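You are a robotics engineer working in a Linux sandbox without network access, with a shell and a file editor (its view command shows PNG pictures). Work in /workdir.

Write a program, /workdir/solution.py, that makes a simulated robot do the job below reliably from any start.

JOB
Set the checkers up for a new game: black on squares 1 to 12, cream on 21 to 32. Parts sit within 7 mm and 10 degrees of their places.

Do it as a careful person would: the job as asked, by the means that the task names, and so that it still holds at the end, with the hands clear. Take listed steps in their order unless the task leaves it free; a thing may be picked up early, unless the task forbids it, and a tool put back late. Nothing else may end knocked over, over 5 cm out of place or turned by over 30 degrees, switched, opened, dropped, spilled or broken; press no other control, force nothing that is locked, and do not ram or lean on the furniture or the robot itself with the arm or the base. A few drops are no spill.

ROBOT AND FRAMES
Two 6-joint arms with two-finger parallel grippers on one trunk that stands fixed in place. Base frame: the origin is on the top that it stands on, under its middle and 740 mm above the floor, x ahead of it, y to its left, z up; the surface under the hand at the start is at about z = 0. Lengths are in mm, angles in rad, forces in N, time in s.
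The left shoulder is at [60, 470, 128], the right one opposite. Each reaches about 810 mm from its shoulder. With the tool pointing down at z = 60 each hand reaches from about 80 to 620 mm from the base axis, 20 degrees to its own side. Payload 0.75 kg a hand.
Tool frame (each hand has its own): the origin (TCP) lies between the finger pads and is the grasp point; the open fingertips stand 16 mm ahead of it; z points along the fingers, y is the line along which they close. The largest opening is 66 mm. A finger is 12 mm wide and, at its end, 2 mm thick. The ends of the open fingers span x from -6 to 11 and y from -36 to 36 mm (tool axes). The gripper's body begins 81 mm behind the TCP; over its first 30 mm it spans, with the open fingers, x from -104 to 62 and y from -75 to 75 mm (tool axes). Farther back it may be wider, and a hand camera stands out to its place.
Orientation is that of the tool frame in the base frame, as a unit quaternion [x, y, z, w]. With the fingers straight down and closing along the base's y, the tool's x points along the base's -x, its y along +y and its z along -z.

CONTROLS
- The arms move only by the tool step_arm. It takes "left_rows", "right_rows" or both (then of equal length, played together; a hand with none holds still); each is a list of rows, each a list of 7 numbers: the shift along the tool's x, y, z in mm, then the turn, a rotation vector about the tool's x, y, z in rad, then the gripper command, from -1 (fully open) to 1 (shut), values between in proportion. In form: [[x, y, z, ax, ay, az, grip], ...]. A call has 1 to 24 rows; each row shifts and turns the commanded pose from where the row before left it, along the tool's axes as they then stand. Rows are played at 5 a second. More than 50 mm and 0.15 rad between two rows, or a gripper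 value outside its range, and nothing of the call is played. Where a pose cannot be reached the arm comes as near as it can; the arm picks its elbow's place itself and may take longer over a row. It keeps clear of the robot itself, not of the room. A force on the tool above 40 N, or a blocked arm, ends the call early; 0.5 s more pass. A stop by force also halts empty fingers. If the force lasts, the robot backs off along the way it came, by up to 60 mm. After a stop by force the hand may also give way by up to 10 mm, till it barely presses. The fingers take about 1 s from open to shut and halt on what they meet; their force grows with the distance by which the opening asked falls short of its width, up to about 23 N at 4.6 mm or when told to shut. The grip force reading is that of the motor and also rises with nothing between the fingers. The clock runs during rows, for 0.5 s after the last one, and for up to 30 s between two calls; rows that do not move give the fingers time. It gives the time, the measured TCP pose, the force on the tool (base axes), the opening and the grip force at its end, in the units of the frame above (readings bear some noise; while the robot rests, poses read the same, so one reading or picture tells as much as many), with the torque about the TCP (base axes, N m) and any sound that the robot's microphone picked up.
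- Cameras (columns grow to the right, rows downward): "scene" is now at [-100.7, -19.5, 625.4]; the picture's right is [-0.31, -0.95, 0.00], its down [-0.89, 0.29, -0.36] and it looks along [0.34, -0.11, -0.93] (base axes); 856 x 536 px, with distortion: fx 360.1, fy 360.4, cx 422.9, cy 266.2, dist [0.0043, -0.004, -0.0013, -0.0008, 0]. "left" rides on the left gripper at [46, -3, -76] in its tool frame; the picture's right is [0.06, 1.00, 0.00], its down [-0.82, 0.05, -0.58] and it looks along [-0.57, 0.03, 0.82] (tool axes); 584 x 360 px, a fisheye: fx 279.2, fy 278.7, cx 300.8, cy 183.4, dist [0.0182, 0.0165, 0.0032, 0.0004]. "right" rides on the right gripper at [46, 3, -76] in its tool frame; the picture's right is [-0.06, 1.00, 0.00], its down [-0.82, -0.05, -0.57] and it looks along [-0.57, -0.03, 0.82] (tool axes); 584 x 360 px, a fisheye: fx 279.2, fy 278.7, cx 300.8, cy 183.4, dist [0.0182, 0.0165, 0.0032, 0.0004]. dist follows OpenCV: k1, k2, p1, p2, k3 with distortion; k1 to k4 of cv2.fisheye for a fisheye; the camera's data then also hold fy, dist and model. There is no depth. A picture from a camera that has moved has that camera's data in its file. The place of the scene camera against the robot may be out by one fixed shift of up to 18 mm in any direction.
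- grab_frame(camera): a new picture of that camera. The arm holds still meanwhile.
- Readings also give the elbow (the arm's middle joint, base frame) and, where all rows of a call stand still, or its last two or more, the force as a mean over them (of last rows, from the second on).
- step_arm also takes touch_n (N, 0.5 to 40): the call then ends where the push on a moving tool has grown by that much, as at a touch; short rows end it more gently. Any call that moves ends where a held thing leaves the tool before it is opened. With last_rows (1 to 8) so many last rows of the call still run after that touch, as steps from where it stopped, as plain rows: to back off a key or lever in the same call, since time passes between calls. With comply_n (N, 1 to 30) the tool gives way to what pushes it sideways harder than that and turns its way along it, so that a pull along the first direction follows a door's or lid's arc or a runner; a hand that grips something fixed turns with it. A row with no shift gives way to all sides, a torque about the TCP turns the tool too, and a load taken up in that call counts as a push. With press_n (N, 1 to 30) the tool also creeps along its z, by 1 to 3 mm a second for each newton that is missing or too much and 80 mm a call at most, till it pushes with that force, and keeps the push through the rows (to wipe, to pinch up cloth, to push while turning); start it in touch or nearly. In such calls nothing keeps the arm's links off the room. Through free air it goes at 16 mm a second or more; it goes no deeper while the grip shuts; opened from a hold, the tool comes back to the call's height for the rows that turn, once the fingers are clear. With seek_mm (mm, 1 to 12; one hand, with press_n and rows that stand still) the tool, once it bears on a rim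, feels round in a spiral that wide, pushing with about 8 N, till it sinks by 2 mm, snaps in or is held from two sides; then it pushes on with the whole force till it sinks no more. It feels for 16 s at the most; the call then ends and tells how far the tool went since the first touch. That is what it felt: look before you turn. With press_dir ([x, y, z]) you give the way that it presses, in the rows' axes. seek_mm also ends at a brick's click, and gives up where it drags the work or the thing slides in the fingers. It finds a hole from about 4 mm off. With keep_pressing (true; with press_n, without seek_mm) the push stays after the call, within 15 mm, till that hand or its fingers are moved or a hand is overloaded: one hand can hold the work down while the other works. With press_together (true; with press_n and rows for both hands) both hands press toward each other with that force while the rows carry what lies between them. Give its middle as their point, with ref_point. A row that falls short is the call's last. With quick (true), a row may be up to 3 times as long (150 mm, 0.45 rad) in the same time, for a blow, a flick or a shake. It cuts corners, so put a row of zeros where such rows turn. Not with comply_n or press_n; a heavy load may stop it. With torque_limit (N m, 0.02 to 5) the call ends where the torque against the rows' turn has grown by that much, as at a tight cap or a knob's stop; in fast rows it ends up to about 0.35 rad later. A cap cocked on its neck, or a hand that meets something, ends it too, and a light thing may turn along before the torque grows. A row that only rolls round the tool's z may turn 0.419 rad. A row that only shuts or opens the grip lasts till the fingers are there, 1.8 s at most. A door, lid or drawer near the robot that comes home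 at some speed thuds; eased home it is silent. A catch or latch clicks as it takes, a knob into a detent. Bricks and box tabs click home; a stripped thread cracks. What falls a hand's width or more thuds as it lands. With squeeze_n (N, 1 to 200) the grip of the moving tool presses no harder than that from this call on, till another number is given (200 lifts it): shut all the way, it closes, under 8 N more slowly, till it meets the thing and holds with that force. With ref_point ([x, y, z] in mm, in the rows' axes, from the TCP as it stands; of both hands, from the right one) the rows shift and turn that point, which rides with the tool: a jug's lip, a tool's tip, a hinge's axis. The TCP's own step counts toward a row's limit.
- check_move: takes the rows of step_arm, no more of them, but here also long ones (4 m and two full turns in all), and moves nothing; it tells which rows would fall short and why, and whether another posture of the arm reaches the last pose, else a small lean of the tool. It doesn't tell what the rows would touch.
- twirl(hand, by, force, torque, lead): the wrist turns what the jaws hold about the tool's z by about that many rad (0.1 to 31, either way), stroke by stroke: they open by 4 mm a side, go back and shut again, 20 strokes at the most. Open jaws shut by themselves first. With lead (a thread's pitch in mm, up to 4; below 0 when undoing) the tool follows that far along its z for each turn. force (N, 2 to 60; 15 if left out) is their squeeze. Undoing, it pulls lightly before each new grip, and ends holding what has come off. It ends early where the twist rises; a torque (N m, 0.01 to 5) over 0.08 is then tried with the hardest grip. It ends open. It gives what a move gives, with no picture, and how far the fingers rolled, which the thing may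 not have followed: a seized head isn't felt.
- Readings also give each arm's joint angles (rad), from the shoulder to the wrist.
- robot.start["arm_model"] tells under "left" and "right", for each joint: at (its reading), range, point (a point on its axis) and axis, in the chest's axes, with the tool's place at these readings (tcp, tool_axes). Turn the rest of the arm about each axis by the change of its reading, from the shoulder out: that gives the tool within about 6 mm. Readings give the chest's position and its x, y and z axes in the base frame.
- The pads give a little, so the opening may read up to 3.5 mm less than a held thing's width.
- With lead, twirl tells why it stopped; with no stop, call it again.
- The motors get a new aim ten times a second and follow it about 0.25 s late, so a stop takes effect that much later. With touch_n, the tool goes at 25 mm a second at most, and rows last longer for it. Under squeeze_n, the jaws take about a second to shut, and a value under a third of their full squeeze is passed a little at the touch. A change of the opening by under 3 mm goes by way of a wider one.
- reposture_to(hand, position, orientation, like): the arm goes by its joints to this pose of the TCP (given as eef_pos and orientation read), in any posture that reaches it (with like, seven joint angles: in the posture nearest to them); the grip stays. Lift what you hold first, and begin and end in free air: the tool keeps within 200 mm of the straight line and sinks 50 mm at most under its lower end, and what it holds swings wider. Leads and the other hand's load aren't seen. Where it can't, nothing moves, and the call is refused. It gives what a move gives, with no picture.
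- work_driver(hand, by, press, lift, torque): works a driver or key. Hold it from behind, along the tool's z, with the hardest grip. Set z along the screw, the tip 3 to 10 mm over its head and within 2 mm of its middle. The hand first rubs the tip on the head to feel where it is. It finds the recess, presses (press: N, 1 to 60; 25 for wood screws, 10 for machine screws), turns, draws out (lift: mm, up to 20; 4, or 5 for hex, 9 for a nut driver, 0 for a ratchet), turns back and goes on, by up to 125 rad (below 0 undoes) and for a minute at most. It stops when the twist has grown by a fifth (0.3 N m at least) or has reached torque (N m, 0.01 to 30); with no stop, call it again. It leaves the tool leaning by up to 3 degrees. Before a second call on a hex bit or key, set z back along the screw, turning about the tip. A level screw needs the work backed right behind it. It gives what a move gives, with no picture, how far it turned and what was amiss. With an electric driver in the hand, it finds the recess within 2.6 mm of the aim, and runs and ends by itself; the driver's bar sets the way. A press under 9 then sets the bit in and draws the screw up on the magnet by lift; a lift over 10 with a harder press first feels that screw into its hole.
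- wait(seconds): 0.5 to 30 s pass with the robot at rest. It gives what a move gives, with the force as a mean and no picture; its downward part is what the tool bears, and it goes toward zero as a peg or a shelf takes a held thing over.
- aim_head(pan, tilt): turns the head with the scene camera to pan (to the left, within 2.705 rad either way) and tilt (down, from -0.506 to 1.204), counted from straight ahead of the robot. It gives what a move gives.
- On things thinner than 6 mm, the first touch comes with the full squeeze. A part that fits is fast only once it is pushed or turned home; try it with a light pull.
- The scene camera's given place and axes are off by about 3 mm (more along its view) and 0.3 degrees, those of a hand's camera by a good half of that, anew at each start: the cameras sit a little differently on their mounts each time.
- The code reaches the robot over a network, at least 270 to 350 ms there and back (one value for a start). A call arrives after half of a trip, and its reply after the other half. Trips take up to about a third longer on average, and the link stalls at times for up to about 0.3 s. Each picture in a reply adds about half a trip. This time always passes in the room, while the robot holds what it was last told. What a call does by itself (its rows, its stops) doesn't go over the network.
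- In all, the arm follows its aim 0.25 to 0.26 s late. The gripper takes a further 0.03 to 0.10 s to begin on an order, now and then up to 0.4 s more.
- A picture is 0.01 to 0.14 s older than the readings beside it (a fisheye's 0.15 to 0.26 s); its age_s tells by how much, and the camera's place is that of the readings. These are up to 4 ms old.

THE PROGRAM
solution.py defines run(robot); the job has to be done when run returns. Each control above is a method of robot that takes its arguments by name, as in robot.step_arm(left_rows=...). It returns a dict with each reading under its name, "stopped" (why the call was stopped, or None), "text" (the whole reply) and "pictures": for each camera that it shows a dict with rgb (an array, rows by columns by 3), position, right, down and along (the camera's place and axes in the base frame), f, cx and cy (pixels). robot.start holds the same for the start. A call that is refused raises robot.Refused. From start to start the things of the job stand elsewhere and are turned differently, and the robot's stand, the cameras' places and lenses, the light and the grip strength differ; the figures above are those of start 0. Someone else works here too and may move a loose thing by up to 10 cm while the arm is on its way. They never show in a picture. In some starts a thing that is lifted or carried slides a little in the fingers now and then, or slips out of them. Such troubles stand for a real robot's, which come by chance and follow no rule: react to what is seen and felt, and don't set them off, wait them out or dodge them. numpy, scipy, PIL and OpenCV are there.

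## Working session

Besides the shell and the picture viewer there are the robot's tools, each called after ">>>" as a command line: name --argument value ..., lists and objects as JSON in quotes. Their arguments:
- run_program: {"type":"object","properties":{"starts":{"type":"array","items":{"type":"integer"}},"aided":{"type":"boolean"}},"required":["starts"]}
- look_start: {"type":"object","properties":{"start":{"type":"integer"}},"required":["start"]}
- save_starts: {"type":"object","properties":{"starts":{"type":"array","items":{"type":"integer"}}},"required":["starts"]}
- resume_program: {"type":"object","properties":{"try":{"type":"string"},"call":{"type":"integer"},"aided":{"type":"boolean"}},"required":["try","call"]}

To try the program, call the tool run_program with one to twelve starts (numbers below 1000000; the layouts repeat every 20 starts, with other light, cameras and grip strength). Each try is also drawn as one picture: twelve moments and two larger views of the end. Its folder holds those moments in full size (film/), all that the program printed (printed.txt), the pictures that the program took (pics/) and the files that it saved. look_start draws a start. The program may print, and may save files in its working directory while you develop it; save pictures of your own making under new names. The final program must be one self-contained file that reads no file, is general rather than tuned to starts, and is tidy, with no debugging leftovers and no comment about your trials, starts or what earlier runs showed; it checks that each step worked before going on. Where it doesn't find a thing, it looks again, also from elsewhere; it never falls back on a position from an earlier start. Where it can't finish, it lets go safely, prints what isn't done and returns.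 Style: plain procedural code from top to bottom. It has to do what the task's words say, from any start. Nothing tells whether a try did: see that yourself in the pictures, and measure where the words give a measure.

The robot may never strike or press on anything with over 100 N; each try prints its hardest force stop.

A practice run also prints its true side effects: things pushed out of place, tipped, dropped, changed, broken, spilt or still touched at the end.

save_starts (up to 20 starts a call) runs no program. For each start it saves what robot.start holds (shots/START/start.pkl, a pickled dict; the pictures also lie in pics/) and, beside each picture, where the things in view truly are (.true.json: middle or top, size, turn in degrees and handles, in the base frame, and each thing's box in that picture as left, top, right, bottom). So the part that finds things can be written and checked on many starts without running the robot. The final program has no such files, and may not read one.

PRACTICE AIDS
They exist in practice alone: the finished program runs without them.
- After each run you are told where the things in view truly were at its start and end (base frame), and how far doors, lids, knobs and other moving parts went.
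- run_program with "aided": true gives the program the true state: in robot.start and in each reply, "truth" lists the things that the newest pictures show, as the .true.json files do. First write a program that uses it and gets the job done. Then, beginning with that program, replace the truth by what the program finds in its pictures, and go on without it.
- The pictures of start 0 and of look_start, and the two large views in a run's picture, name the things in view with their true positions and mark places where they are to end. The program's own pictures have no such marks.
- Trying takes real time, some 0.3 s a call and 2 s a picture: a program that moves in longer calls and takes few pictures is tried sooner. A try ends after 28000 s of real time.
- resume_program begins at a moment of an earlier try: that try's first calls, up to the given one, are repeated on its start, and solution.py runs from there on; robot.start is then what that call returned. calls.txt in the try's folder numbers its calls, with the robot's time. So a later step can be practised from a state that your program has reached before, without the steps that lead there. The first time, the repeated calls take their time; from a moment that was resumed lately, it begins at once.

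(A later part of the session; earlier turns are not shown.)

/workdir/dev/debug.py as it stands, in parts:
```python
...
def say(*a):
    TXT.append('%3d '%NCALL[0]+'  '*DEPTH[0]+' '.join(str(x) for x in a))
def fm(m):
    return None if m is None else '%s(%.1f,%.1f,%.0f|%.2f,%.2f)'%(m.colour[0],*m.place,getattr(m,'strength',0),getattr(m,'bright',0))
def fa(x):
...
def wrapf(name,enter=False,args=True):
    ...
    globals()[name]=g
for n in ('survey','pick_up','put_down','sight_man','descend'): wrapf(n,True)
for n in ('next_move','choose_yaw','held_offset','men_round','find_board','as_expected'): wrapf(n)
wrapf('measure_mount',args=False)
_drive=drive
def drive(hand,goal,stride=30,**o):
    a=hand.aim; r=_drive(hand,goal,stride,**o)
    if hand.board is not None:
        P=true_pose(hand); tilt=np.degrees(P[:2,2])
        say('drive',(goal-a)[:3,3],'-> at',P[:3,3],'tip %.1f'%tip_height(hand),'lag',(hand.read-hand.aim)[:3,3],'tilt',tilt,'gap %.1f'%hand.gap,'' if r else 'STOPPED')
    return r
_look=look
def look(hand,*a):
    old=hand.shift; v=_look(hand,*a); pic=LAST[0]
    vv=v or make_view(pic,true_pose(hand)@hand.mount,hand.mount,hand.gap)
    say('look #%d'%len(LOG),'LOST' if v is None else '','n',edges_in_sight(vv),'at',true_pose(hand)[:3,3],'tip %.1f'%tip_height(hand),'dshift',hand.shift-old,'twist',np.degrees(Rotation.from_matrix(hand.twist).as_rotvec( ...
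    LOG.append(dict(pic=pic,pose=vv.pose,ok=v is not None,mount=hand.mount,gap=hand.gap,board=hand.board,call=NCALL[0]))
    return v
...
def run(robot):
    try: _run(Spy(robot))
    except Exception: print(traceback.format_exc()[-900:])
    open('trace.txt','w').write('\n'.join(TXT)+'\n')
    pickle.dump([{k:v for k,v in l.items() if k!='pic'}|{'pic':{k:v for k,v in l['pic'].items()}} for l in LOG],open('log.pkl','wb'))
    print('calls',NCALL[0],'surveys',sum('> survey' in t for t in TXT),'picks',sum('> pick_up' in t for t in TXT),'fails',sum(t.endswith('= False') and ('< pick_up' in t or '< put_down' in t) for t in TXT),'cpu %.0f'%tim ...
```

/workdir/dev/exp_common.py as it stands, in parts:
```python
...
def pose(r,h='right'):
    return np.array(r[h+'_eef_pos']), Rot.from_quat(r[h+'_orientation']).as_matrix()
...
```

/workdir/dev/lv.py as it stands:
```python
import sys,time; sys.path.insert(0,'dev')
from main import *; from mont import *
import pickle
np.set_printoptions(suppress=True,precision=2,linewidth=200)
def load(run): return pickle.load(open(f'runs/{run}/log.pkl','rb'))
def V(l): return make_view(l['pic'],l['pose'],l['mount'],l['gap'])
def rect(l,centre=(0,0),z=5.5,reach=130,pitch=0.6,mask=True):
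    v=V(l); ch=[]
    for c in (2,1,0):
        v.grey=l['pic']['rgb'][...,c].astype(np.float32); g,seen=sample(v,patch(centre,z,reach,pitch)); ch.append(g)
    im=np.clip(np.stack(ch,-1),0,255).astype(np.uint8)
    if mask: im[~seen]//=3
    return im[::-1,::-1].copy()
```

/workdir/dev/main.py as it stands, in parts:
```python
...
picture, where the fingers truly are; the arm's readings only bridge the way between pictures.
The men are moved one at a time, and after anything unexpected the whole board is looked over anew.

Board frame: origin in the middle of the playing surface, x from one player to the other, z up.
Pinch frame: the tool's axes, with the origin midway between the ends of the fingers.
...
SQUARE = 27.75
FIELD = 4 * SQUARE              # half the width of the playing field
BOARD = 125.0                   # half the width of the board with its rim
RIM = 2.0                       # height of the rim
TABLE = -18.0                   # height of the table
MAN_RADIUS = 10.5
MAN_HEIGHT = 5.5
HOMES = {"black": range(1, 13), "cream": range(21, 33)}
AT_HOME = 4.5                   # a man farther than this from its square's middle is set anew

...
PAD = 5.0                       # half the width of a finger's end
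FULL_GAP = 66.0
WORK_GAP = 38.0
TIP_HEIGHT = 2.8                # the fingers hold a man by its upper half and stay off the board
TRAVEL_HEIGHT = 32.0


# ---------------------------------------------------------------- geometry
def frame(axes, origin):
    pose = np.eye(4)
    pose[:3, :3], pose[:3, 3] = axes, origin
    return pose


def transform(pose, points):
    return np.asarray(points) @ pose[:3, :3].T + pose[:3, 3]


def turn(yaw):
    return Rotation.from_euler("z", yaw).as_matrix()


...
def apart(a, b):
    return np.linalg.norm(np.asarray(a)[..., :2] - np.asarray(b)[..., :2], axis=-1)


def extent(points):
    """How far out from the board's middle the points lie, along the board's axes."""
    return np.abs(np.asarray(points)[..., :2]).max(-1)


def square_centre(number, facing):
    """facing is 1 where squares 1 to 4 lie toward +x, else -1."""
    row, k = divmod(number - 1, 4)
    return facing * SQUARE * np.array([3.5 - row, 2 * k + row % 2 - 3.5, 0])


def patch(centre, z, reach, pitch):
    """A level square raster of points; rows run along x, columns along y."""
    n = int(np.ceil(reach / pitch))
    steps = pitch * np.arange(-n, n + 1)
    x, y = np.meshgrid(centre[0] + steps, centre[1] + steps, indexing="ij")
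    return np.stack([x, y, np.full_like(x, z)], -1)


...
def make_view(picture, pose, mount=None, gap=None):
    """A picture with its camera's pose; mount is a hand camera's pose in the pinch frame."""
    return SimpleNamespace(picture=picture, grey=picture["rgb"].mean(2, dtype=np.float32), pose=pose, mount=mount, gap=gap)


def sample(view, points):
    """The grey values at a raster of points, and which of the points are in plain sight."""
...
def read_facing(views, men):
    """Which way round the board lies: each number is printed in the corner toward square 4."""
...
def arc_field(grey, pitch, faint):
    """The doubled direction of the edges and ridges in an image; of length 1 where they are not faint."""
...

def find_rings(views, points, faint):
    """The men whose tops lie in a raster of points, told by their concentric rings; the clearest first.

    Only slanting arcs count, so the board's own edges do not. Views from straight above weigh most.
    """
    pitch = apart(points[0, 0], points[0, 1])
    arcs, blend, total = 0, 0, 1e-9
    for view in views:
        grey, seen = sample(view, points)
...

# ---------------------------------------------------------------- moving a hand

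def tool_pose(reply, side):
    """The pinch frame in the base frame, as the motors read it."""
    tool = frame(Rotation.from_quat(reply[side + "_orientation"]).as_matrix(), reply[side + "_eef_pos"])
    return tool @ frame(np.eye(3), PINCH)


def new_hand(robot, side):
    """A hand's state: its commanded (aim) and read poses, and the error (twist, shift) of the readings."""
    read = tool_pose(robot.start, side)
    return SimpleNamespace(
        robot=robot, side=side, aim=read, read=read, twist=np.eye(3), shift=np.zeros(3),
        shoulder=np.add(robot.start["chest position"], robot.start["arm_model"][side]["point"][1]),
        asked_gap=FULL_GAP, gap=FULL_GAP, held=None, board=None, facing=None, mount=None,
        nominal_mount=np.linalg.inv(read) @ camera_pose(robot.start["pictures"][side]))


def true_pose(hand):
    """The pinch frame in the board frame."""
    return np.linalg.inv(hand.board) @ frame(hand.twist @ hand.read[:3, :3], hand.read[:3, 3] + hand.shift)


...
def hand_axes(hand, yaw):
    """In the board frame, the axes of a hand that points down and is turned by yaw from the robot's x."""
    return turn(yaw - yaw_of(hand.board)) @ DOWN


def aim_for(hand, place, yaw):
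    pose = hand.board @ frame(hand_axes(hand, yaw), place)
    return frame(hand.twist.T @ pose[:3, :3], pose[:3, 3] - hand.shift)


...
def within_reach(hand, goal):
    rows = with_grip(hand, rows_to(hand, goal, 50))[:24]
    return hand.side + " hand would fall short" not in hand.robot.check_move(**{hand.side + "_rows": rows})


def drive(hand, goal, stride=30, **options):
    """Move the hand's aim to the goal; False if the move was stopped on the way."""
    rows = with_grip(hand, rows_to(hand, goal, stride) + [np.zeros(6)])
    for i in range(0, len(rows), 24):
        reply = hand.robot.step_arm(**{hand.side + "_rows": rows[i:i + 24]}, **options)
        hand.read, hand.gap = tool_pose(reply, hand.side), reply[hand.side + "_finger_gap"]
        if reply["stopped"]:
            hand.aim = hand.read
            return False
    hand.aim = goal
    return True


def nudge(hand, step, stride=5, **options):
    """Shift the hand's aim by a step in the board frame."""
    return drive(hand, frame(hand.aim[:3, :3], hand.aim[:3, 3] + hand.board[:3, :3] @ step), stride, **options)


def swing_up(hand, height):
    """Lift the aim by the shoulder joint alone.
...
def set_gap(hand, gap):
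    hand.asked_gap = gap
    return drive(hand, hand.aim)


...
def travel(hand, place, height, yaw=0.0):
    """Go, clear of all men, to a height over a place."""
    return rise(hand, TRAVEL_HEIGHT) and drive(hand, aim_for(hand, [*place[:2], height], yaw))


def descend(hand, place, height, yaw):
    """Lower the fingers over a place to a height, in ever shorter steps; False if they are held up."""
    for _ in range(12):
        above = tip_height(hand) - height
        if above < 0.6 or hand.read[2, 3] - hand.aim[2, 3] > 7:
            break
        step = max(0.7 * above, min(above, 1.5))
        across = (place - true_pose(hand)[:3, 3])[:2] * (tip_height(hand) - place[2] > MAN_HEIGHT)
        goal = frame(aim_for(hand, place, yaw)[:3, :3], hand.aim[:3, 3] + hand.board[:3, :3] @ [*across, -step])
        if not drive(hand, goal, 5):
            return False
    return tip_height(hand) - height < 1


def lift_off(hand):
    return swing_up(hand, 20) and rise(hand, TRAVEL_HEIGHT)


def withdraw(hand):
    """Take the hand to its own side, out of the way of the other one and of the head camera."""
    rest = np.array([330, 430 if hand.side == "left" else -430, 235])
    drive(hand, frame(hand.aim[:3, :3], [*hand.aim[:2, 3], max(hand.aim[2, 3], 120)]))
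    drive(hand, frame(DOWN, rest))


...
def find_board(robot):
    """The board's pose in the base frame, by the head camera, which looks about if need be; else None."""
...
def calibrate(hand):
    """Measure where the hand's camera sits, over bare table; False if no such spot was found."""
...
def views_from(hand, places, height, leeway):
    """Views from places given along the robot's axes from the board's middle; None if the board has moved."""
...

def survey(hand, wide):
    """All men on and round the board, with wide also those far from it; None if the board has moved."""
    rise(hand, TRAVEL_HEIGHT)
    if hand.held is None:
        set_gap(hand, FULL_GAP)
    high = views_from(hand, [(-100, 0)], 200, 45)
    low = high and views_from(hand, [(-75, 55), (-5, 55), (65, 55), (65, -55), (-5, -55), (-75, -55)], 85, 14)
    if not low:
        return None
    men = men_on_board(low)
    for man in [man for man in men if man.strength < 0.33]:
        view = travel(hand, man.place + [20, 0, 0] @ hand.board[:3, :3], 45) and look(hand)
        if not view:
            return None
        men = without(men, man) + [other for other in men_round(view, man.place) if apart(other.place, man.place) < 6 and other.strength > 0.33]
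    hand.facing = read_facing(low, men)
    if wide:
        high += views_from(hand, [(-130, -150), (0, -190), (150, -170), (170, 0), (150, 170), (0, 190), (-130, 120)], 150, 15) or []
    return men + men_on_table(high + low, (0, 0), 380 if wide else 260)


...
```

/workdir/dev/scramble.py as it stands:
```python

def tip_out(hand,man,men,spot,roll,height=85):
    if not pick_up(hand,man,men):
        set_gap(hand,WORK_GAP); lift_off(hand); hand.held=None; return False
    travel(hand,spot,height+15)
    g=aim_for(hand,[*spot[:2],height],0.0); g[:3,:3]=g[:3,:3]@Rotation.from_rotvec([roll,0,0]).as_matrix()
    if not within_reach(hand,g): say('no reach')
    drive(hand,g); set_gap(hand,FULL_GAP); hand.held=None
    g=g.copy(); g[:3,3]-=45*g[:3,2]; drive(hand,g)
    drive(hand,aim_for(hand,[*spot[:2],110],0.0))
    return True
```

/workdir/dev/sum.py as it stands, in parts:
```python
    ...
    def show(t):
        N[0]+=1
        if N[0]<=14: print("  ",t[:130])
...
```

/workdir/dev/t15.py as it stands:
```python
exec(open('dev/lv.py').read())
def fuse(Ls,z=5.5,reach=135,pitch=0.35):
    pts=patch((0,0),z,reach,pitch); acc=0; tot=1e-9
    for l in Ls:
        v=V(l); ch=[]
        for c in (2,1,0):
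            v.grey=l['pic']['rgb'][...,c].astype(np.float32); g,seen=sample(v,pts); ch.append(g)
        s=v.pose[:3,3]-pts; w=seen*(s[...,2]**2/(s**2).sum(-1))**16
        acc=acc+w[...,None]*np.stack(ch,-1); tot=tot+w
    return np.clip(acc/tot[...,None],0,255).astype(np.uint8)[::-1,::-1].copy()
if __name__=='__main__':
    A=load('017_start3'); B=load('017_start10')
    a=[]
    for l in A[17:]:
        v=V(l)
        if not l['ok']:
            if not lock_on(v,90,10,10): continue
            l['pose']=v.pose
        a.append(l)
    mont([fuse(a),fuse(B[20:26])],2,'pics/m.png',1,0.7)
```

```bash
cd /workdir && python - <<'E'
s=open('dev/main.py').read()
def rep(a,b):
    global s
    assert s.count(a)==1,(s.count(a),a)
    s=s.replace(a,b)
def section(start,end,new):
    global s
    i=s.index(start); j=s.index(end) if end else len(s)
    s=s[:i]+new+s[j:]

rep('''The men are moved one at a time, and after anything unexpected the whole board is looked over anew.
''','''The men are moved one at a time, and after anything unexpected the whole board is looked over anew.
A man that does not lie face up is put aside on the table, and a spare takes its place.
''')
rep('''AT_HOME = 4.5 ''','''MIDDLE = range(13, 21)
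AT_HOME = 4.5 ''')
rep('''TRAVEL_HEIGHT = 32.0
''','''TRAVEL_HEIGHT = 32.0
ATTEMPTS = 4                    # a place is given up after so many failures there
''')
rep('''def square_centre(number, facing):''','''def on_table(place):
    return place[2] < TABLE / 2


def square_centre(number, facing):''')

section('def find_rings(','# ---------------------------------------------------------------- moving a hand','''def sample_from_above(view, points, margin):
    """The grey values at a raster of points, and weights that favour those seen from straight above."""
    grey, seen = sample(view, points)
    sight = view.pose[:3, 3] - points
    steep = sight[..., 2] ** 2 / (sight ** 2).sum(-1)
    return grey, cv2.erode(seen.astype(np.float32), np.ones((margin, margin))) * steep ** 8


def roundness(arcs, pitch, inner, outer):
    """For each point of a raster, how well the arcs between two radii run round it."""
    x, y, _ = patch((0, 0), 0, outer, pitch).transpose(2, 0, 1)
    band = (np.hypot(x, y) > inner) & (np.hypot(x, y) < outer)
    return sum(cv2.filter2D(part, -1, band * np.sin(n * np.arctan2(y, x)) / band.sum(), borderType=cv2.BORDER_CONSTANT)
               for n, part in zip((2, 4), arcs))


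def find_rings(views, points, faint):
    """The men whose tops lie in a raster of points, told by their concentric rings; the clearest first.

    Only slanting arcs count, so the board's own edges do not. face tells how clearly the inner rings show:
    a man's underside is a plain dark disc.
    """
    pitch = apart(points[0, 0], points[0, 1])
    arcs, blend, total = 0, 0, 1e-9
    for view in views:
        grey, weight = sample_from_above(view, points, 5)
        field = arc_field(grey, pitch, faint)
        arcs = arcs + weight * np.array([field.imag, (field ** 2 / (np.abs(field) + 1e-6)).imag])
        blend, total = blend + weight * grey, total + weight
    rings, face = roundness(arcs / total, pitch, 3, MAN_RADIUS + 0.7), roundness(arcs / total, pitch, 2.5, 6)
    blend, covered, men = blend / total, total > 1e-6, []
    while rings.max() > 0.23:
        distance = apart(points, points.reshape(-1, 3)[rings.argmax()])
        if covered[distance < MAN_RADIUS].mean() > 0.75:
            top = points[(distance < 3) & (rings > 0.8 * rings.max())].mean(0)
            own, white = np.percentile(blend[covered & (distance < 8)], 30), np.percentile(blend[covered & (distance < 30)], 85)
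            men.append(SimpleNamespace(place=top - [0, 0, MAN_HEIGHT], colour="cream" if own > 0.6 * (white + 1) else "black",
                                       strength=rings.max(), face=face[distance < 1.5].max()))
        rings[distance < 1.3 * MAN_RADIUS] = 0
    return men


def find_men(views, place, reach=50):
    """The men that lie round a place and on its level, which is that of the board or of the table."""
    if on_table(place):
        men = find_rings(views, patch(place, place[2] + MAN_HEIGHT, reach, 0.8), 0.03)
        return [man for man in men if extent(man.place) > BOARD + MAN_RADIUS / 2]
    men = find_rings(views, patch(place, place[2] + MAN_HEIGHT, reach, 0.6), 0.08)
    return [man for man in men if extent(man.place) < BOARD - 3]


def nearest(men, place, reach):
    man = min(men, key=lambda man: apart(man.place, place), default=None)
    return man if man is not None and apart(man.place, place) < reach else None


def without(men, man):
    return [other for other in men if other is not man]


def is_face_up(man):
    return man.colour == "cream" or man.face > 0.18


def note_stacked(views, men):
    """Raise the places of those men that lie on top of another, as their parallax tells."""
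    sightings = [(view.pose[:3, 3], find_men([view], np.zeros(3), BOARD + 5)) for view in views]
    for man in men:
        terms, shown = [], []
        for camera, seen in sightings:
            slope = (man.place - camera)[:2] / (camera[2] - MAN_HEIGHT)
            found = nearest(seen, man.place, 8)
            if found and np.hypot(*slope) < 1:
                terms += [[1, 0, slope[0]], [0, 1, slope[1]]]
                shown += [*found.place[:2]]
        if len(terms) >= 4:
            x, y, z = np.linalg.lstsq(terms, shown, rcond=None)[0]
            if z > MAN_HEIGHT / 2:
                man.place = np.array([x, y, MAN_HEIGHT])


def find_on_edge(views, men, facing):
    """The men that stand on their edges, told by sharp outlines where the board with the other men has none.

    They, like all that are not face up, have no colour.
    """
    pitch = 0.6
    points = patch((0, 0), 0, BOARD - 3, pitch)
    cell = np.floor(points[..., :2] / SQUARE)
    local = facing * (points[..., :2] - SQUARE * (cell + 0.5))
    number = (cell.sum(-1) % 2 == 1) & (local[..., 0] > -1.5) & (local[..., 1] > 1.5)
    plain = (np.abs(local) < SQUARE / 2 - 2.5) & (np.abs(points[..., :2]) < FIELD) & ~number[..., None]
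    edges, total = 0, 1e-9
    for view in views:
        grey, weight = sample_from_above(view, points, 9)
        slopes = np.stack(np.gradient(cv2.GaussianBlur(np.log(grey + 20), (0, 0), 1), pitch), -1)
        edge = np.clip(np.linalg.norm(slopes * plain, axis=-1) / 0.08 - 1, 0, 1)
        for man in men:
            for z in (0, man.place[2] + MAN_HEIGHT):
                edge[apart(points + (view.pose[:3, 3] - points) * z / view.pose[2, 3], man.place) < MAN_RADIUS + 2.5] = 0
        edges, total = edges + weight * edge, total + weight
    radius = apart(patch((0, 0), 0, 17, pitch), (0, 0))
    area = cv2.filter2D(edges / total, -1, np.select([radius < 12.5, radius < 17], [1, -1]) * pitch ** 2)
    found = []
    while area.max() > 70:
        distance = apart(points, points.reshape(-1, 3)[area.argmax()])
        found.append(SimpleNamespace(place=points[(distance < 8) & (area > 0.9 * area.max())].mean(0), colour=None))
        area[distance < 2 * MAN_RADIUS] = 0
    return found


def find_bare_spots(views, men):
    """Places on the table beside the board where nothing lies."""
    spots = [turn(k * np.pi / 2) @ [BOARD + 45, along, TABLE] for k in range(4) for along in (-100, -50, 0, 50, 100)]

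    def is_bare(view, spot):
        grey, seen = sample(view, patch(spot, TABLE, 25, 2))
        dark, bright = np.percentile(grey, [1, 99])
        return seen.all() and dark > max(0.75 * bright, 0.5 * np.percentile(view.grey, 90))

    return [spot for spot in spots if not nearest(men, spot, 45) and any(is_bare(view, spot) for view in views)]


''')

rep('''asked_gap=FULL_GAP, gap=FULL_GAP, held=None, board=None, facing=None, mount=None,
''','''asked_gap=FULL_GAP, gap=FULL_GAP, push=0.0, held=None, grip_height=None, attempt=None, failures=[],
        board=None, facing=None, bare_spots=[], mount=None,
''')
rep('''        hand.read, hand.gap = tool_pose(reply, hand.side), reply[hand.side + "_finger_gap"]
''','''        hand.read, hand.gap = tool_pose(reply, hand.side), reply[hand.side + "_finger_gap"]
        hand.push = reply[hand.side + "_contact_force"][2]
''')
rep("hand.read[2, 3] - hand.aim[2, 3] > 7","hand.read[2, 3] - hand.aim[2, 3] > 10")

section('def survey(',None,'''def inspect(hand, men, doubtful):
    """The men as they are after a close look at a doubtful one; None if the board has moved."""
    view = travel(hand, doubtful.place + [20, 0, 0] @ hand.board[:3, :3], 45) and look(hand)
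    if not view:
        return None
    others = without(men, doubtful)
    seen = [man for man in find_men([view], doubtful.place) if man.strength > 0.33 and not nearest(others, man.place, 6)]
    man = nearest(seen, doubtful.place, 10) or nearest(find_on_edge([view], others, hand.facing), doubtful.place, 15)
    if man and man.colour and not is_face_up(man):
        man.colour = None
    return others + [man] if man else others


def survey(hand, wide):
    """All men on and round the board, with wide also those far from it; None if the board has moved."""
    lift_off(hand)
    if hand.held is None:
        set_gap(hand, FULL_GAP)
    high = views_from(hand, [(-100, 0)], 200, 45)
    low = high and views_from(hand, [(-75, 55), (-5, 55), (65, 55), (65, -55), (-5, -55), (-75, -55)], 85, 14)
    if not low:
        return None
    men = find_men(low, np.zeros(3), BOARD + 5)
    note_stacked(low, men)
    hand.facing = read_facing(low, men)
    doubtful = [man for man in men if man.strength < 0.33 or (man.colour == "black" and man.face < 0.3)]
    on_edge = find_on_edge(low, men, hand.facing)
    men += on_edge
    for man in on_edge + doubtful:
        men = inspect(hand, men, man)
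        if men is None:
            return None
    if wide:
        round_about = [(-130, -150), (0, -190), (150, -170), (170, 0), (150, 170), (0, 190), (-130, 120)]
        high += views_from(hand, round_about, 150, 15) or []
    men += find_men(high + low, np.array([0, 0, TABLE]), 380 if wide else 260)
    hand.bare_spots = find_bare_spots(high + low, men)
    return men


# ---------------------------------------------------------------- choosing

def footprint(hand, place, yaw, height):
    """The ground that the fingers sweep as they shut round a place, at a height above their ends."""
    x = np.linspace(-PAD - 0.15 * height, PAD + 0.25 * height, 5)
    y = np.linspace(MAN_RADIUS, WORK_GAP / 2 + 2 + 0.3 * height, 5)
    points = np.stack(np.meshgrid(x, [*y, *-y], [0]), -1).reshape(-1, 3)
    return transform(frame(hand_axes(hand, yaw), place), points)


def room_from_men(hand, place, yaw, others):
    fingers = footprint(hand, place, yaw, MAN_HEIGHT)
    return min((apart(fingers, man.place).min() - MAN_RADIUS for man in others), default=np.inf)


def room_from_edge(hand, place, yaw):
    """On the table, the fingers' distance from the board's wall; on the board, that from its rim."""
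    if on_table(place):
        return extent(footprint(hand, place, yaw, RIM - TABLE)).min() - BOARD
    return FIELD - extent(footprint(hand, place, yaw, RIM)).max()


def failed_yaws(hand, place):
    """The hand's turn in each attempt at a place that failed."""
    return [yaw for there, yaw in hand.failures if apart(there, place) < 8]


def choose_yaw(hand, place, others):
    """The turn of the hand that leaves the fingers most room and keeps the board in view; None if out of reach."""
    def merit(yaw):
        inward = hand_axes(hand, yaw)[:2, 0] @ place[:2] / FIELD
        edge = np.clip(room_from_edge(hand, place, yaw), -20 if on_table(place) else -1, 6)
        repeats = sum(abs(yaw - failed) < 0.4 for failed in failed_yaws(hand, place) if failed is not None)
        return min(room_from_men(hand, place, yaw, others), 8) + edge + 0.3 * inward - abs(yaw) - 2 * repeats

    yaws = sorted(np.radians(np.arange(-90, 91, 15)), key=merit, reverse=True)
    yaw = next((yaw for yaw in yaws if within_reach(hand, aim_for(hand, place, yaw))), None)
    hand.attempt = place, yaw
    return yaw


def lies_on(man, numbers, facing):
    """Whether a man lies flat on one of these squares."""
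    return man.place[2] == 0 and any(apart(man.place, square_centre(number, facing)) < AT_HOME for number in numbers)


def open_homes(men, colour, facing):
    """The squares that still lack their man of this colour."""
    return [number for number in HOMES.get(colour, [])
            if not any(man.colour == colour and lies_on(man, [number], facing) for man in men)]


def strays(men, facing):
    """The men on the board that are not at home."""
    return [man for man in men if not on_table(man.place) and not lies_on(man, HOMES.get(man.colour, []), facing)]


def places_for(hand, man, men):
    """Where a man could usefully go, as (rank, place): home if it can, else out of the way."""
    homes = [square_centre(number, hand.facing) for number in open_homes(without(men, man), man.colour, hand.facing)]
    if on_table(man.place) and man is not hand.held:
        rivals = [stray for stray in strays(men, hand.facing)
                  if stray.colour == man.colour and len(failed_yaws(hand, stray.place)) < ATTEMPTS]
        cramped = max(0, BOARD + MAN_RADIUS + 10 - extent(man.place))
        return [(1 + cramped / 20, place) for place in homes] if len(homes) > len(rivals) else []
    if not homes:
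        return [(-1, place) for place in hand.bare_spots]
    places = [(-1 if man.place[2] > 0 else 0, place) for place in homes]
    if man is hand.held or not lies_on(man, MIDDLE, hand.facing):
        places += [(3, square_centre(number, hand.facing)) for number in MIDDLE]
    return places


def next_move(hand, men):
    """A man and the place to set it on; None if nothing is left that can be done."""
    moves = []
    for man in [hand.held] if hand.held else strays(men, hand.facing) + [man for man in men if on_table(man.place)]:
        for rank, place in places_for(hand, man, men):
            failures = [len(failed_yaws(hand, place)), 0 if hand.held else len(failed_yaws(hand, man.place))]
            if max(failures) < ATTEMPTS and not nearest(without(men, man), place, 2 * MAN_RADIUS + 2):
                moves.append((rank + 0.6 * sum(failures) + apart(man.place, place) / 1000, man, place))
    return min(moves, key=lambda move: move[0])[1:] if moves else None


# ---------------------------------------------------------------- moving a man

def is_holding(hand):
    return 1.5 < hand.gap < 2.3 * MAN_RADIUS


def as_expected(seen, men, place):
    """Whether no man has turned up near a place since the board was looked over."""
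    return all(nearest(men, man.place, 6) for man in seen if apart(man.place, place) < 36 and man.strength > 0.35)


def sight_man(hand, man, men):
    """Look at a man from where the hand is and note its place; False if things do not lie as they did."""
    view = look(hand)
    if view is None or man.colour is None:
        return view is not None
    seen = find_men([view], man.place)
    found = nearest(seen, man.place, 20 if on_table(man.place) else 8)
    if found is None or found.colour != man.colour:
        return False
    man.place, man.face = np.append(found.place[:2], man.place[2]), found.face
    return as_expected(seen, men, man.place)


def floor_height(hand, place, yaw):
    """The height of what lies under the fingers at a place."""
    return max(place[2], RIM) if not on_table(place) and room_from_edge(hand, place, yaw) < 0 else place[2]


def approach(hand, man, men, yaw, heights):
    """Bring the open fingers down over a man by stages, with a look at each; False if something is amiss."""
    return (travel(hand, man.place, TRAVEL_HEIGHT, yaw) and sight_man(hand, man, men)
            and all(descend(hand, man.place, height, yaw) and sight_man(hand, man, men) for height in heights))


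def pick_up(hand, man, men):
    """Take a man into the fingers and lift it; False if that did not work."""
    yaw = choose_yaw(hand, man.place, without(men, man))
    if yaw is None:
        return False
    hand.asked_gap = WORK_GAP
    if on_table(man.place):
        if not (approach(hand, man, men, yaw, [5, TABLE + 9]) and is_face_up(man) and descend(hand, man.place, TABLE + 5, yaw)):
            return False
        nudge(hand, [0, 0, -12], 1, touch_n=6)
    else:
        if not (approach(hand, man, men, yaw, [man.place[2] + MAN_HEIGHT + 3])
                and descend(hand, man.place, floor_height(hand, man.place, yaw) + TIP_HEIGHT, yaw)):
            return False
        swing_up(hand, 3)
    set_gap(hand, 0)
    if not is_holding(hand):
        set_gap(hand, WORK_GAP)
        return False
    hand.held, hand.grip_height = man, true_pose(hand)[2, 3] - man.place[2]
    return lift_off(hand) and is_holding(hand)


def held_offset(hand, view, before):
    """Where the held man's middle lies in the pinch frame; as before if its rings do not show."""
    points = patch((0, 0), np.clip(hand.grip_height - MAN_HEIGHT, -MAN_HEIGHT, -2), 20, 0.4)
    man = nearest(find_rings([make_view(view.picture, hand.mount)], points, 0.05), (0, 0), 9)
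    return before if man is None else man.place * [1, 1, 0]


def let_go(hand):
    swing_up(hand, 3)
    set_gap(hand, WORK_GAP)
    hand.held = None
    return lift_off(hand)


def put_down(hand, place, men):
    """Set the held man on a place and see that it lies there; False if that did not work."""
    man, others = hand.held, without(men, hand.held)
    yaw = choose_yaw(hand, place, others)
    if yaw is None:
        return False
    axes = hand_axes(hand, yaw)
    view = travel(hand, place - 20 * axes[:, 0], TRAVEL_HEIGHT, yaw) and look(hand)
    if not (view and is_holding(hand) and as_expected(find_men([view], place), others, place)):
        return False
    offset = held_offset(hand, view, np.zeros(3))
    spot = place - axes @ offset
    view = travel(hand, spot, TRAVEL_HEIGHT, yaw) and descend(hand, spot, place[2] + MAN_HEIGHT + 3, yaw) and look(hand)
    if not (view and is_holding(hand)):
        return False
    spot = place - axes @ held_offset(hand, view, offset)
    if not descend(hand, spot, max(floor_height(hand, place, yaw) + TIP_HEIGHT, place[2] + hand.grip_height + 0.3), yaw):
        return False
    man.place = place
    return let_go(hand) and sight_man(hand, man, men)


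def put_back(hand):
    """Set the held man down where it was taken from."""
    place = hand.held.place
    travel(hand, place, TRAVEL_HEIGHT)
    descend(hand, place, place[2] + TIP_HEIGHT, 0.0)
    let_go(hand)


# ---------------------------------------------------------------- the job

def whats_left(men, facing):
    """What is not done, in words; empty if the board is set up."""
    left = ["square %d lacks its %s man" % (number, colour) for colour in HOMES for number in open_homes(men, colour, facing)]
    return "; ".join(left + ["a man is astray on the board" for _ in strays(men, facing)])


def set_up(hand):
    """Move men till the board is set up; returns what is not done, in words."""
    men, wide, left = None, False, "the board could not be looked over"
    for _ in range(80):
        if hand.held and not is_holding(hand):
            hand.held = None
        fresh = men is None
        if fresh:
            men = survey(hand, wide)
        if men is None:
            withdraw(hand)
            board = find_board(hand.robot)
            if board is None:
                return "the board is no longer to be seen"
            hand.board = board
            continue
        left = whats_left(men, hand.facing)
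        move = next_move(hand, men)
        if move is None:
            if fresh and (wide or not left):
                return left
            men, wide = None, bool(left)
        elif on_table(move[0].place) and not (fresh or hand.held):
            men = None
        elif not ((hand.held or pick_up(hand, move[0], men)) and put_down(hand, move[1], men)):
            hand.failures.append(hand.attempt)
            men = None
    return left or "the board was not checked at the end"


def run(robot):
    hands = [new_hand(robot, side) for side in ("left", "right")]
    for hand in hands:
        withdraw(hand)
    board = find_board(robot)
    if board is None:
        print("Not done: the board is not to be seen.")
        return
    hand = hands[0] if board[1, 3] > 0 else hands[1]
    hand.board = board
    left = set_up(hand) if calibrate(hand) else "the hand's camera does not show the fingers"
    if hand.held and is_holding(hand):
        put_back(hand)
    withdraw(hand)
    print("Not done: %s." % left if left else "The checkers are set up.")
''')
open('dev/main.py','w').write(s)

d=open('dev/debug.py').read()
d=d.replace("'%s(%.1f,%.1f,%.0f|%.2f,%.2f)'%(m.colour[0],*m.place,getattr(m,'strength',0),getattr(m,'bright',0))","'%s(%.1f,%.1f,%.0f|%.2f,%.2f)'%((m.colour or 'X')[0],*m.place,getattr(m,'strength',0),getattr(m,'face',0))")
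d=d.replace("('survey','pick_up','put_down','sight_man','descend')","('survey','pick_up','put_down','sight_man','descend','inspect')")
d=d.replace("'men_round','find_board','as_expected'","'find_board','as_expected','find_on_edge','whats_left'")
d=d.replace("wrapf('measure_mount',args=False)","""wrapf('measure_mount',args=False)
_fm=find_men
def find_men(views,place,reach=50):
    r=_fm(views,place,reach)
    if reach==50 or len(views)>1: say('find_men',place,'=',fa(r))
    return r
_bs=find_bare_spots
def find_bare_spots(*a):
    r=_bs(*a); say('bare',' '.join('%.0f,%.0f'%tuple(p[:2]) for p in r)); return r""")
d=d.replace("'gap %.1f'%hand.gap,'' if r","'gap %.1f'%hand.gap,'push %.1f'%hand.push,'' if r")
d=d.replace("{'pic':{k:v for k,v in l['pic'].items()}}","{'pic':{k:(cv2.imencode('.jpg',v,[1,97])[1] if k=='rgb' else v) for k,v in l['pic'].items()}}")
open('dev/debug.py','w').write(d)
l=open('dev/lv.py').read()
l=l.replace("def load(run): return pickle.load(open(f'runs/{run}/log.pkl','rb'))","""def load(run):
    L=pickle.load(open(f'runs/{run}/log.pkl','rb'))
    for l in L:
        if l['pic']['rgb'].ndim<3: l['pic']['rgb']=cv2.imdecode(l['pic']['rgb'],1)
    return L""")
open('dev/lv.py','w').write(l)
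E
cat > dev/t22.py <<'E'
exec(open('dev/t15.py').read().split("if __name__")[0])
D=pickle.load(open('dev/odd.pkl','rb')); D['3']=D['3'][1:]
for s in (0,3,5,8,10,14,16,18): D['n%d'%s]=pickle.load(open(f'dev/data_{s}.pkl','rb'))[7:13]
f=lambda m:'%s(%.0f,%.0f,%.0f|%.2f,%.2f)'%((m.colour or 'X')[0],*m.place,getattr(m,'strength',0),getattr(m,'face',0))
for k,L in D.items():
    t=time.time(); views=[V(l) for l in L]; men=find_men(views,np.zeros(3),BOARD+5); note_stacked(views,men); fc=read_facing(views,men)
    dbt=[m for m in men if m.strength<0.33 or (m.colour=='black' and m.face<0.3) or m.place[2]>0]
    oe=find_on_edge(views,men,fc); tm=find_men(views,np.array([0,0,TABLE]),260); sp=find_bare_spots(views,men+tm)
    print(k,len(men),' '.join(map(f,dbt+oe)),'| table',' '.join(map(f,tm)),'| spots',len(sp),'%.1fs'%(time.time()-t))
E
python dev/t22.py
```

```text
22 22 X(47,97,0|0.00,0.00) | table c(150,-147,-18|0.53,0.38) | spots 7 10.1s
3 22 c(-22,14,6|0.65,0.42) b(80,-79,6|0.48,0.22) b(58,6,0|0.44,0.09) b(97,17,0|0.33,0.23) | table b(-49,204,-18|0.61,0.46) c(108,149,-18|0.48,0.23) c(117,-189,-18|0.45,0.21) | spots 5 19.1s
10 23 b(76,-73,0|0.69,0.15) b(101,-4,0|0.38,0.24) | table c(103,-178,-18|0.57,0.28) b(86,173,-18|0.46,0.15) | spots 6 11.1s
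8 20 b(25,10,0|0.69,0.16) b(72,-34,0|0.41,0.14) X(63,122,0|0.00,0.00) | table c(83,-174,-18|0.85,0.73) c(66,131,-18|0.79,0.53) b(43,-187,-18|0.70,0.63) c(115,-181,-18|0.61,0.45) | spots 6 11.3s
n0 23 b(97,71,0|0.42,0.25) b(96,-40,0|0.37,0.24) | table c(-84,189,-18|0.68,0.55) b(-3,259,-18|0.40,0.33) c(119,-139,-18|0.32,0.24) | spots 7 12.4s
n3 23  | table b(-1,226,-18|0.61,0.46) c(163,-165,-18|0.42,0.17) c(156,173,-18|0.40,0.22) | spots 12 12.2s
n5 23  | table c(8,-145,-18|0.78,0.69) c(47,246,-18|0.70,0.54) | spots 10 12.2s
n8 23  | table c(110,-191,-18|0.69,0.57) | spots 10 11.9s
n10 23 b(15,100,0|0.42,0.29) | table c(95,-188,-18|0.68,0.52) b(92,166,-18|0.59,0.46) | spots 10 11.6s
n14 23  | table c(158,173,-18|0.39,0.19) | spots 13 11.3s
n16 23 b(15,100,0|0.40,0.25) | table b(-16,225,-18|0.56,0.30) c(112,-140,-18|0.30,0.16) | spots 12 9.7s
n18 23  | table c(83,-168,-18|0.79,0.64) | spots 10 11.9s
```

```bash
cd /workdir && python - <<'E'
s=open('dev/main.py').read()
def rep(a,b):
    global s
    assert s.count(a)==1,(s.count(a),a)
    s=s.replace(a,b)
rep("roundness(arcs / total, pitch, 2.5, 6)","roundness(arcs / total, pitch, 2, 5.5)")
rep("face=face[distance < 1.5].max()","face=face[distance < 1].mean()")
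rep('''        for man in men:
            for z in (0, man.place[2] + MAN_HEIGHT):
                edge[apart(points + (view.pose[:3, 3] - points) * z / view.pose[2, 3], man.place) < MAN_RADIUS + 2.5] = 0
''','''        camera = view.pose[:3, 3]
        for man in men:
            top = camera + (man.place - camera) * camera[2] / (camera[2] - man.place[2] - MAN_HEIGHT)
            ends = [[round(end[i] / pitch) + len(points) // 2 for i in (1, 0)] for end in (man.place, top)]
            cv2.line(edge, *ends, 0, round(2 * (MAN_RADIUS + 3) / pitch))
''')
open('dev/main.py','w').write(s)
E
python dev/t22.py; cat > dev/t23.py <<'E'
exec(open('dev/t15.py').read().split("if __name__")[0])
for s in (0,3,5,8,10,14,16,18):
    L=pickle.load(open(f'dev/data_{s}.pkl','rb')); out=[]
    for l in L[17:]:
        if not l['ok']: continue
        P=(l['pose']@np.linalg.inv(l['mount']))[:3,3]*[1,1,0]
        out+=['%.2f'%m.face for m in find_men([V(l)],P) if m.colour=='black' and apart(m.place,P)<42]
    print(s,' '.join(out))
E
python dev/t23.py
```

```text
22 22 b(69,-11,0|0.52,0.27) b(69,100,0|0.49,0.28) b(97,-39,0|0.47,0.19) b(97,72,0|0.44,0.28) X(47,97,0|0.00,0.00) | table c(150,-147,-18|0.53,0.35) | spots 7 8.4s
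3 22 c(-22,14,6|0.65,0.32) b(80,-79,6|0.48,0.11) b(69,-12,0|0.46,0.26) b(69,44,0|0.45,0.25) b(58,6,0|0.44,0.01) b(97,72,0|0.41,0.24) b(97,17,0|0.33,0.15) | table b(-49,204,-18|0.61,0.30) c(108,149,-18|0.48,0.20) c(117,-189,-18|0.45,0.18) | spots 5 13.8s
10 23 b(76,-73,0|0.69,0.02) b(83,-26,0|0.57,0.24) b(15,99,0|0.52,0.22) b(69,100,0|0.52,0.24) b(101,-4,0|0.38,0.13) | table c(103,-178,-18|0.57,0.23) b(86,173,-18|0.46,0.08) | spots 6 7.6s
8 20 b(25,10,0|0.69,0.02) b(13,-13,0|0.56,0.30) b(15,100,0|0.51,0.30) b(72,-34,0|0.41,0.01) b(97,-39,0|0.40,0.24) X(63,122,0|0.00,0.00) | table c(83,-174,-18|0.85,0.64) c(66,131,-18|0.79,0.47) b(43,-187,-18|0.70,0.57) c(115,-181,-18|0.61,0.39) | spots 6 7.4s
n0 23 b(69,44,0|0.47,0.27) b(69,100,0|0.47,0.28) b(15,100,0|0.47,0.22) b(69,-11,0|0.46,0.29) b(97,71,0|0.42,0.14) b(96,-40,0|0.37,0.15) | table c(-84,189,-18|0.68,0.49) b(-3,259,-18|0.40,0.27) c(119,-139,-18|0.32,0.23) | spots 7 7.8s
n3 23 b(15,100,0|0.45,0.21) b(97,71,0|0.45,0.26) | table b(-1,226,-18|0.61,0.38) c(163,-165,-18|0.42,0.10) c(156,173,-18|0.40,0.18) | spots 12 8.4s
n5 23 b(15,99,0|0.47,0.25) b(97,71,0|0.41,0.28) | table c(8,-145,-18|0.78,0.62) c(47,246,-18|0.70,0.46) | spots 10 8.0s
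n8 23 b(15,99,0|0.47,0.19) b(97,-40,0|0.42,0.24) b(97,71,0|0.37,0.20) | table c(110,-191,-18|0.69,0.48) | spots 10 7.9s
n10 23 b(70,100,0|0.50,0.29) b(15,100,0|0.42,0.20) | table c(95,-188,-18|0.68,0.47) b(92,166,-18|0.59,0.37) | spots 10 8.9s
n14 23 b(69,100,0|0.48,0.26) b(69,-11,0|0.48,0.26) b(15,100,0|0.45,0.23) b(97,71,0|0.40,0.28) | table c(158,173,-18|0.39,0.14) | spots 13 9.1s
n16 23 b(69,100,0|0.47,0.22) b(69,-11,0|0.47,0.29) b(15,100,0|0.40,0.17) | table b(-16,225,-18|0.56,0.23) c(112,-140,-18|0.30,0.13) | spots 12 8.1s
n18 23 b(13,-14,0|0.53,0.25) b(69,100,0|0.51,0.27) b(69,-11,0|0.48,0.28) b(15,100,0|0.45,0.25) b(97,-40,0|0.45,0.24) b(97,71,0|0.45,0.25) | table c(83,-168,-18|0.79,0.56) | spots 10 8.0s
0 0.28 0.54 0.47 0.53 0.55 0.22
3 0.40 0.65 0.48 0.50 0.59 0.53
5 0.40 0.55 0.50 0.49 0.55 0.35
8 0.28 0.48 0.49 0.53 0.48 0.38
10 0.38 0.53 0.55 0.51 0.61 0.52
14 0.38 0.54 0.53 0.55 0.54
16 0.23 0.63 0.51 0.54 0.62
18 0.35 0.50 0.53 0.50 0.61
```

```bash
cd /workdir && sed -i 's/man.face > 0.18/man.face > 0.1/; s/man.face < 0.3)/man.face < 0.18)/' dev/main.py && cat > dev/exp5.py <<'E'

_set_up=set_up
def set_up(hand):
    men=survey(hand,False)
    rng=np.random.default_rng(int(abs(hand.shift[0])*1000))
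    for n in (21,19):
        man=nearest(men,square_centre(n,hand.facing),8)
        spot=np.array([rng.uniform(-50,50),rng.uniform(-50,50),0])
        tip_out(hand,man,men,spot,-rng.uniform(1.45,1.65))
        men=survey(hand,False)
    say('SCRAMBLED')
    return _set_up(hand)
E
cat dev/main.py dev/debug.py dev/scramble.py dev/exp5.py > solution.py && python -c "import solution"
```

```text
(no output)
```

>>> run_program --starts '[3,10,11,5]'

```text
start 3: the program ran to its end; ended at 727 s after 525 calls; force stops 0; side effects: none; picture: runs/019_start3/film.png
truly, at the start (base frame, mm): checker middle [351.0, -262.0, 21.0], turned 4.0 degrees; checker middle [351.0, -206.0, 21.0], turned -68.0 degrees; checker middle [351.0, -151.0, 21.0], turned -33.0 degrees; checker middle [351.0, -95.0, 21.0], turned -170.0 degrees; checker middle [323.0, -179.0, 21.0], turned -28.0 degrees; checker middle [323.0, -123.0, 21.0], turned 18.0 degrees; checker middle [324.0, -68.0, 21.0], turned 91.0 degrees; checker middle [156.0, -234.0, 21.0], turned 104.0 degrees; checker middle [157.0, -179.0, 21.0], turned -132.0 degrees; checker middle [158.0, -123.0, 21.0], turned -86.0 degrees; checker middle [158.0, -68.0, 21.0], turned -5.0 degrees; checker middle [184.0, -262.0, 21.0], turned -61.0 degrees; checker middle [184.0, -151.0, 21.0], turned -107.0 degrees; checker middle [212.0, -179.0, 21.0], turned -17.0 degrees; checker middle [214.0, -68.0, 21.0], turned -79.0 degrees; checker middle [270.0, -234.0, 21.0], turned -128.0 degrees
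truly, at the end (base frame, mm): checker middle [340.0, -266.0, 21.0], turned 3.0 degrees; checker middle [341.0, -211.0, 21.0], turned -69.0 degrees; checker middle [343.0, -155.0, 21.0], turned -34.0 degrees; checker middle [344.0, -100.0, 21.0], turned -171.0 degrees; checker middle [314.0, -182.0, 21.0], turned -29.0 degrees; checker middle [315.0, -127.0, 21.0], turned 17.0 degrees; checker middle [317.0, -72.0, 21.0], turned 90.0 degrees; checker middle [146.0, -234.0, 21.0], turned 103.0 degrees; checker middle [148.0, -179.0, 21.0], turned -133.0 degrees; checker middle [150.0, -123.0, 21.0], turned -87.0 degrees; checker middle [151.0, -68.0, 21.0], turned -7.0 degrees; checker middle [172.0, -262.0, 21.0], turned -63.0 degrees; checker middle [174.0, -152.0, 21.0], turned -108.0 degrees; checker middle [203.0, -180.0, 21.0], turned -18.0 degrees; checker middle [207.0, -69.0, 21.0], turned -80.0 degrees; checker middle [284.0, -267.0, 21.0], turned -39.0 degrees
The checkers are set up.
calls 525 surveys 7 picks 12 fails 0 cpu 95

start 10: the program ran to its end; ended at 728 s after 532 calls; force stops 0; side effects: none; picture: runs/019_start10/film.png
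truly, at the start (base frame, mm): checker middle [351.0, -262.0, 21.0], turned 4.0 degrees; checker middle [351.0, -206.0, 21.0], turned -68.0 degrees; checker middle [351.0, -151.0, 21.0], turned -33.0 degrees; checker middle [351.0, -95.0, 21.0], turned -170.0 degrees; checker middle [323.0, -179.0, 21.0], turned -28.0 degrees; checker middle [323.0, -123.0, 21.0], turned 18.0 degrees; checker middle [324.0, -68.0, 21.0], turned 91.0 degrees; checker middle [156.0, -234.0, 21.0], turned 104.0 degrees; checker middle [157.0, -179.0, 21.0], turned -132.0 degrees; checker middle [158.0, -123.0, 21.0], turned -86.0 degrees; checker middle [158.0, -68.0, 21.0], turned -5.0 degrees; checker middle [184.0, -262.0, 21.0], turned -61.0 degrees; checker middle [184.0, -151.0, 21.0], turned -107.0 degrees; checker middle [212.0, -179.0, 21.0], turned -17.0 degrees; checker middle [214.0, -68.0, 21.0], turned -79.0 degrees; checker middle [270.0, -234.0, 21.0], turned -128.0 degrees
truly, at the end (base frame, mm): checker middle [357.0, -277.0, 21.0], turned 7.0 degrees; checker middle [354.0, -222.0, 21.0], turned -65.0 degrees; checker middle [352.0, -167.0, 21.0], turned -30.0 degrees; checker middle [348.0, -111.0, 21.0], turned -167.0 degrees; checker middle [325.0, -198.0, 21.0], turned -25.0 degrees; checker middle [322.0, -140.0, 21.0], turned 21.0 degrees; checker middle [320.0, -85.0, 21.0], turned 94.0 degrees; checker middle [161.0, -260.0, 21.0], turned 107.0 degrees; checker middle [159.0, -204.0, 21.0], turned -129.0 degrees; checker middle [157.0, -149.0, 21.0], turned -83.0 degrees; checker middle [154.0, -94.0, 21.0], turned -2.0 degrees; checker middle [190.0, -286.0, 21.0], turned -58.0 degrees; checker middle [184.0, -175.0, 21.0], turned -104.0 degrees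; checker middle [214.0, -201.0, 21.0], turned -14.0 degrees; checker middle [210.0, -91.0, 21.0], turned -76.0 degrees; checker middle [299.0, -284.0, 21.0], turned -32.0 degrees
The checkers are set up.
calls 532 surveys 8 picks 12 fails 1 cpu 103

start 11: the program ran to its end; ended at 640 s after 488 calls; force stops 0; side effects: none; picture: runs/019_start11/film.png
truly, at the start (base frame, mm): checker middle [351.0, -262.0, 21.0], turned 4.0 degrees; checker middle [351.0, -206.0, 21.0], turned -68.0 degrees; checker middle [352.0, -151.0, 21.0], turned -33.0 degrees; checker middle [351.0, -95.0, 21.0], turned -170.0 degrees; checker middle [323.0, -178.0, 21.0], turned -28.0 degrees; checker middle [323.0, -123.0, 21.0], turned 18.0 degrees; checker middle [324.0, -68.0, 21.0], turned 91.0 degrees; checker middle [156.0, -234.0, 21.0], turned 104.0 degrees; checker middle [157.0, -178.0, 21.0], turned -132.0 degrees; checker middle [158.0, -123.0, 21.0], turned -86.0 degrees; checker middle [158.0, -68.0, 21.0], turned -5.0 degrees; checker middle [184.0, -262.0, 21.0], turned -61.0 degrees; checker middle [184.0, -151.0, 21.0], turned -107.0 degrees; checker middle [212.0, -178.0, 21.0], turned -17.0 degrees; checker middle [214.0, -68.0, 21.0], turned -79.0 degrees; checker middle [270.0, -234.0, 21.0], turned -128.0 degrees
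truly, at the end (base frame, mm): checker middle [355.0, -250.0, 21.0], turned 5.0 degrees; checker middle [354.0, -195.0, 21.0], turned -67.0 degrees; checker middle [355.0, -140.0, 21.0], turned -32.0 degrees; checker middle [354.0, -84.0, 21.0], turned -170.0 degrees; checker middle [327.0, -168.0, 21.0], turned -27.0 degrees; checker middle [326.0, -112.0, 21.0], turned 18.0 degrees; checker middle [326.0, -57.0, 21.0], turned 92.0 degrees; checker middle [160.0, -225.0, 21.0], turned 104.0 degrees; checker middle [161.0, -169.0, 21.0], turned -131.0 degrees; checker middle [161.0, -114.0, 21.0], turned -85.0 degrees; checker middle [160.0, -58.0, 21.0], turned -5.0 degrees; checker middle [188.0, -252.0, 21.0], turned -61.0 degrees; checker middle [187.0, -141.0, 21.0], turned -106.0 degrees; checker middle [216.0, -169.0, 21.0], turned -16.0 degrees; checker middle [216.0, -58.0, 21.0], turned -79.0 degrees; checker middle [300.0, -253.0, 21.0], turned -36.0 degrees
Not done: square 23 lacks its cream man.
calls 488 surveys 6 picks 11 fails 0 cpu 92

start 5: the program ran to its end; ended at 1240 s after 857 calls; force stops 0; side effects: none; picture: runs/019_start5/film.png
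truly, at the start (base frame, mm): checker middle [351.0, -262.0, 21.0], turned 4.0 degrees; checker middle [351.0, -206.0, 21.0], turned -68.0 degrees; checker middle [352.0, -151.0, 21.0], turned -33.0 degrees; checker middle [351.0, -95.0, 21.0], turned -170.0 degrees; checker middle [323.0, -178.0, 21.0], turned -28.0 degrees; checker middle [323.0, -123.0, 21.0], turned 18.0 degrees; checker middle [324.0, -68.0, 21.0], turned 91.0 degrees; checker middle [156.0, -234.0, 21.0], turned 104.0 degrees; checker middle [157.0, -178.0, 21.0], turned -132.0 degrees; checker middle [158.0, -123.0, 21.0], turned -86.0 degrees; checker middle [158.0, -68.0, 21.0], turned -5.0 degrees; checker middle [184.0, -262.0, 21.0], turned -61.0 degrees; checker middle [184.0, -151.0, 21.0], turned -107.0 degrees; checker middle [212.0, -178.0, 21.0], turned -17.0 degrees; checker middle [214.0, -68.0, 21.0], turned -79.0 degrees; checker middle [270.0, -234.0, 21.0], turned -128.0 degrees
truly, at the end (base frame, mm): checker middle [334.0, -293.0, 21.0], turned 5.0 degrees; checker middle [333.0, -238.0, 21.0], turned -67.0 degrees; checker middle [333.0, -182.0, 21.0], turned -32.0 degrees; checker middle [332.0, -127.0, 21.0], turned -169.0 degrees; checker middle [305.0, -210.0, 21.0], turned -27.0 degrees; checker middle [304.0, -155.0, 21.0], turned 19.0 degrees; checker middle [304.0, -100.0, 21.0], turned 92.0 degrees; checker middle [139.0, -268.0, 21.0], turned 105.0 degrees; checker middle [140.0, -213.0, 21.0], turned -131.0 degrees; checker middle [139.0, -158.0, 21.0], turned -85.0 degrees; checker middle [138.0, -102.0, 21.0], turned -4.0 degrees; checker middle [167.0, -296.0, 21.0], turned -60.0 degrees; checker middle [165.0, -185.0, 21.0], turned -106.0 degrees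; checker middle [194.0, -212.0, 21.0], turned -16.0 degrees; checker middle [194.0, -101.0, 21.0], turned -78.0 degrees; checker middle [279.0, -296.0, 21.0], turned -37.0 degrees
Not done: square 28 lacks its cream man.
calls 857 surveys 14 picks 19 fails 8 cpu 256
```

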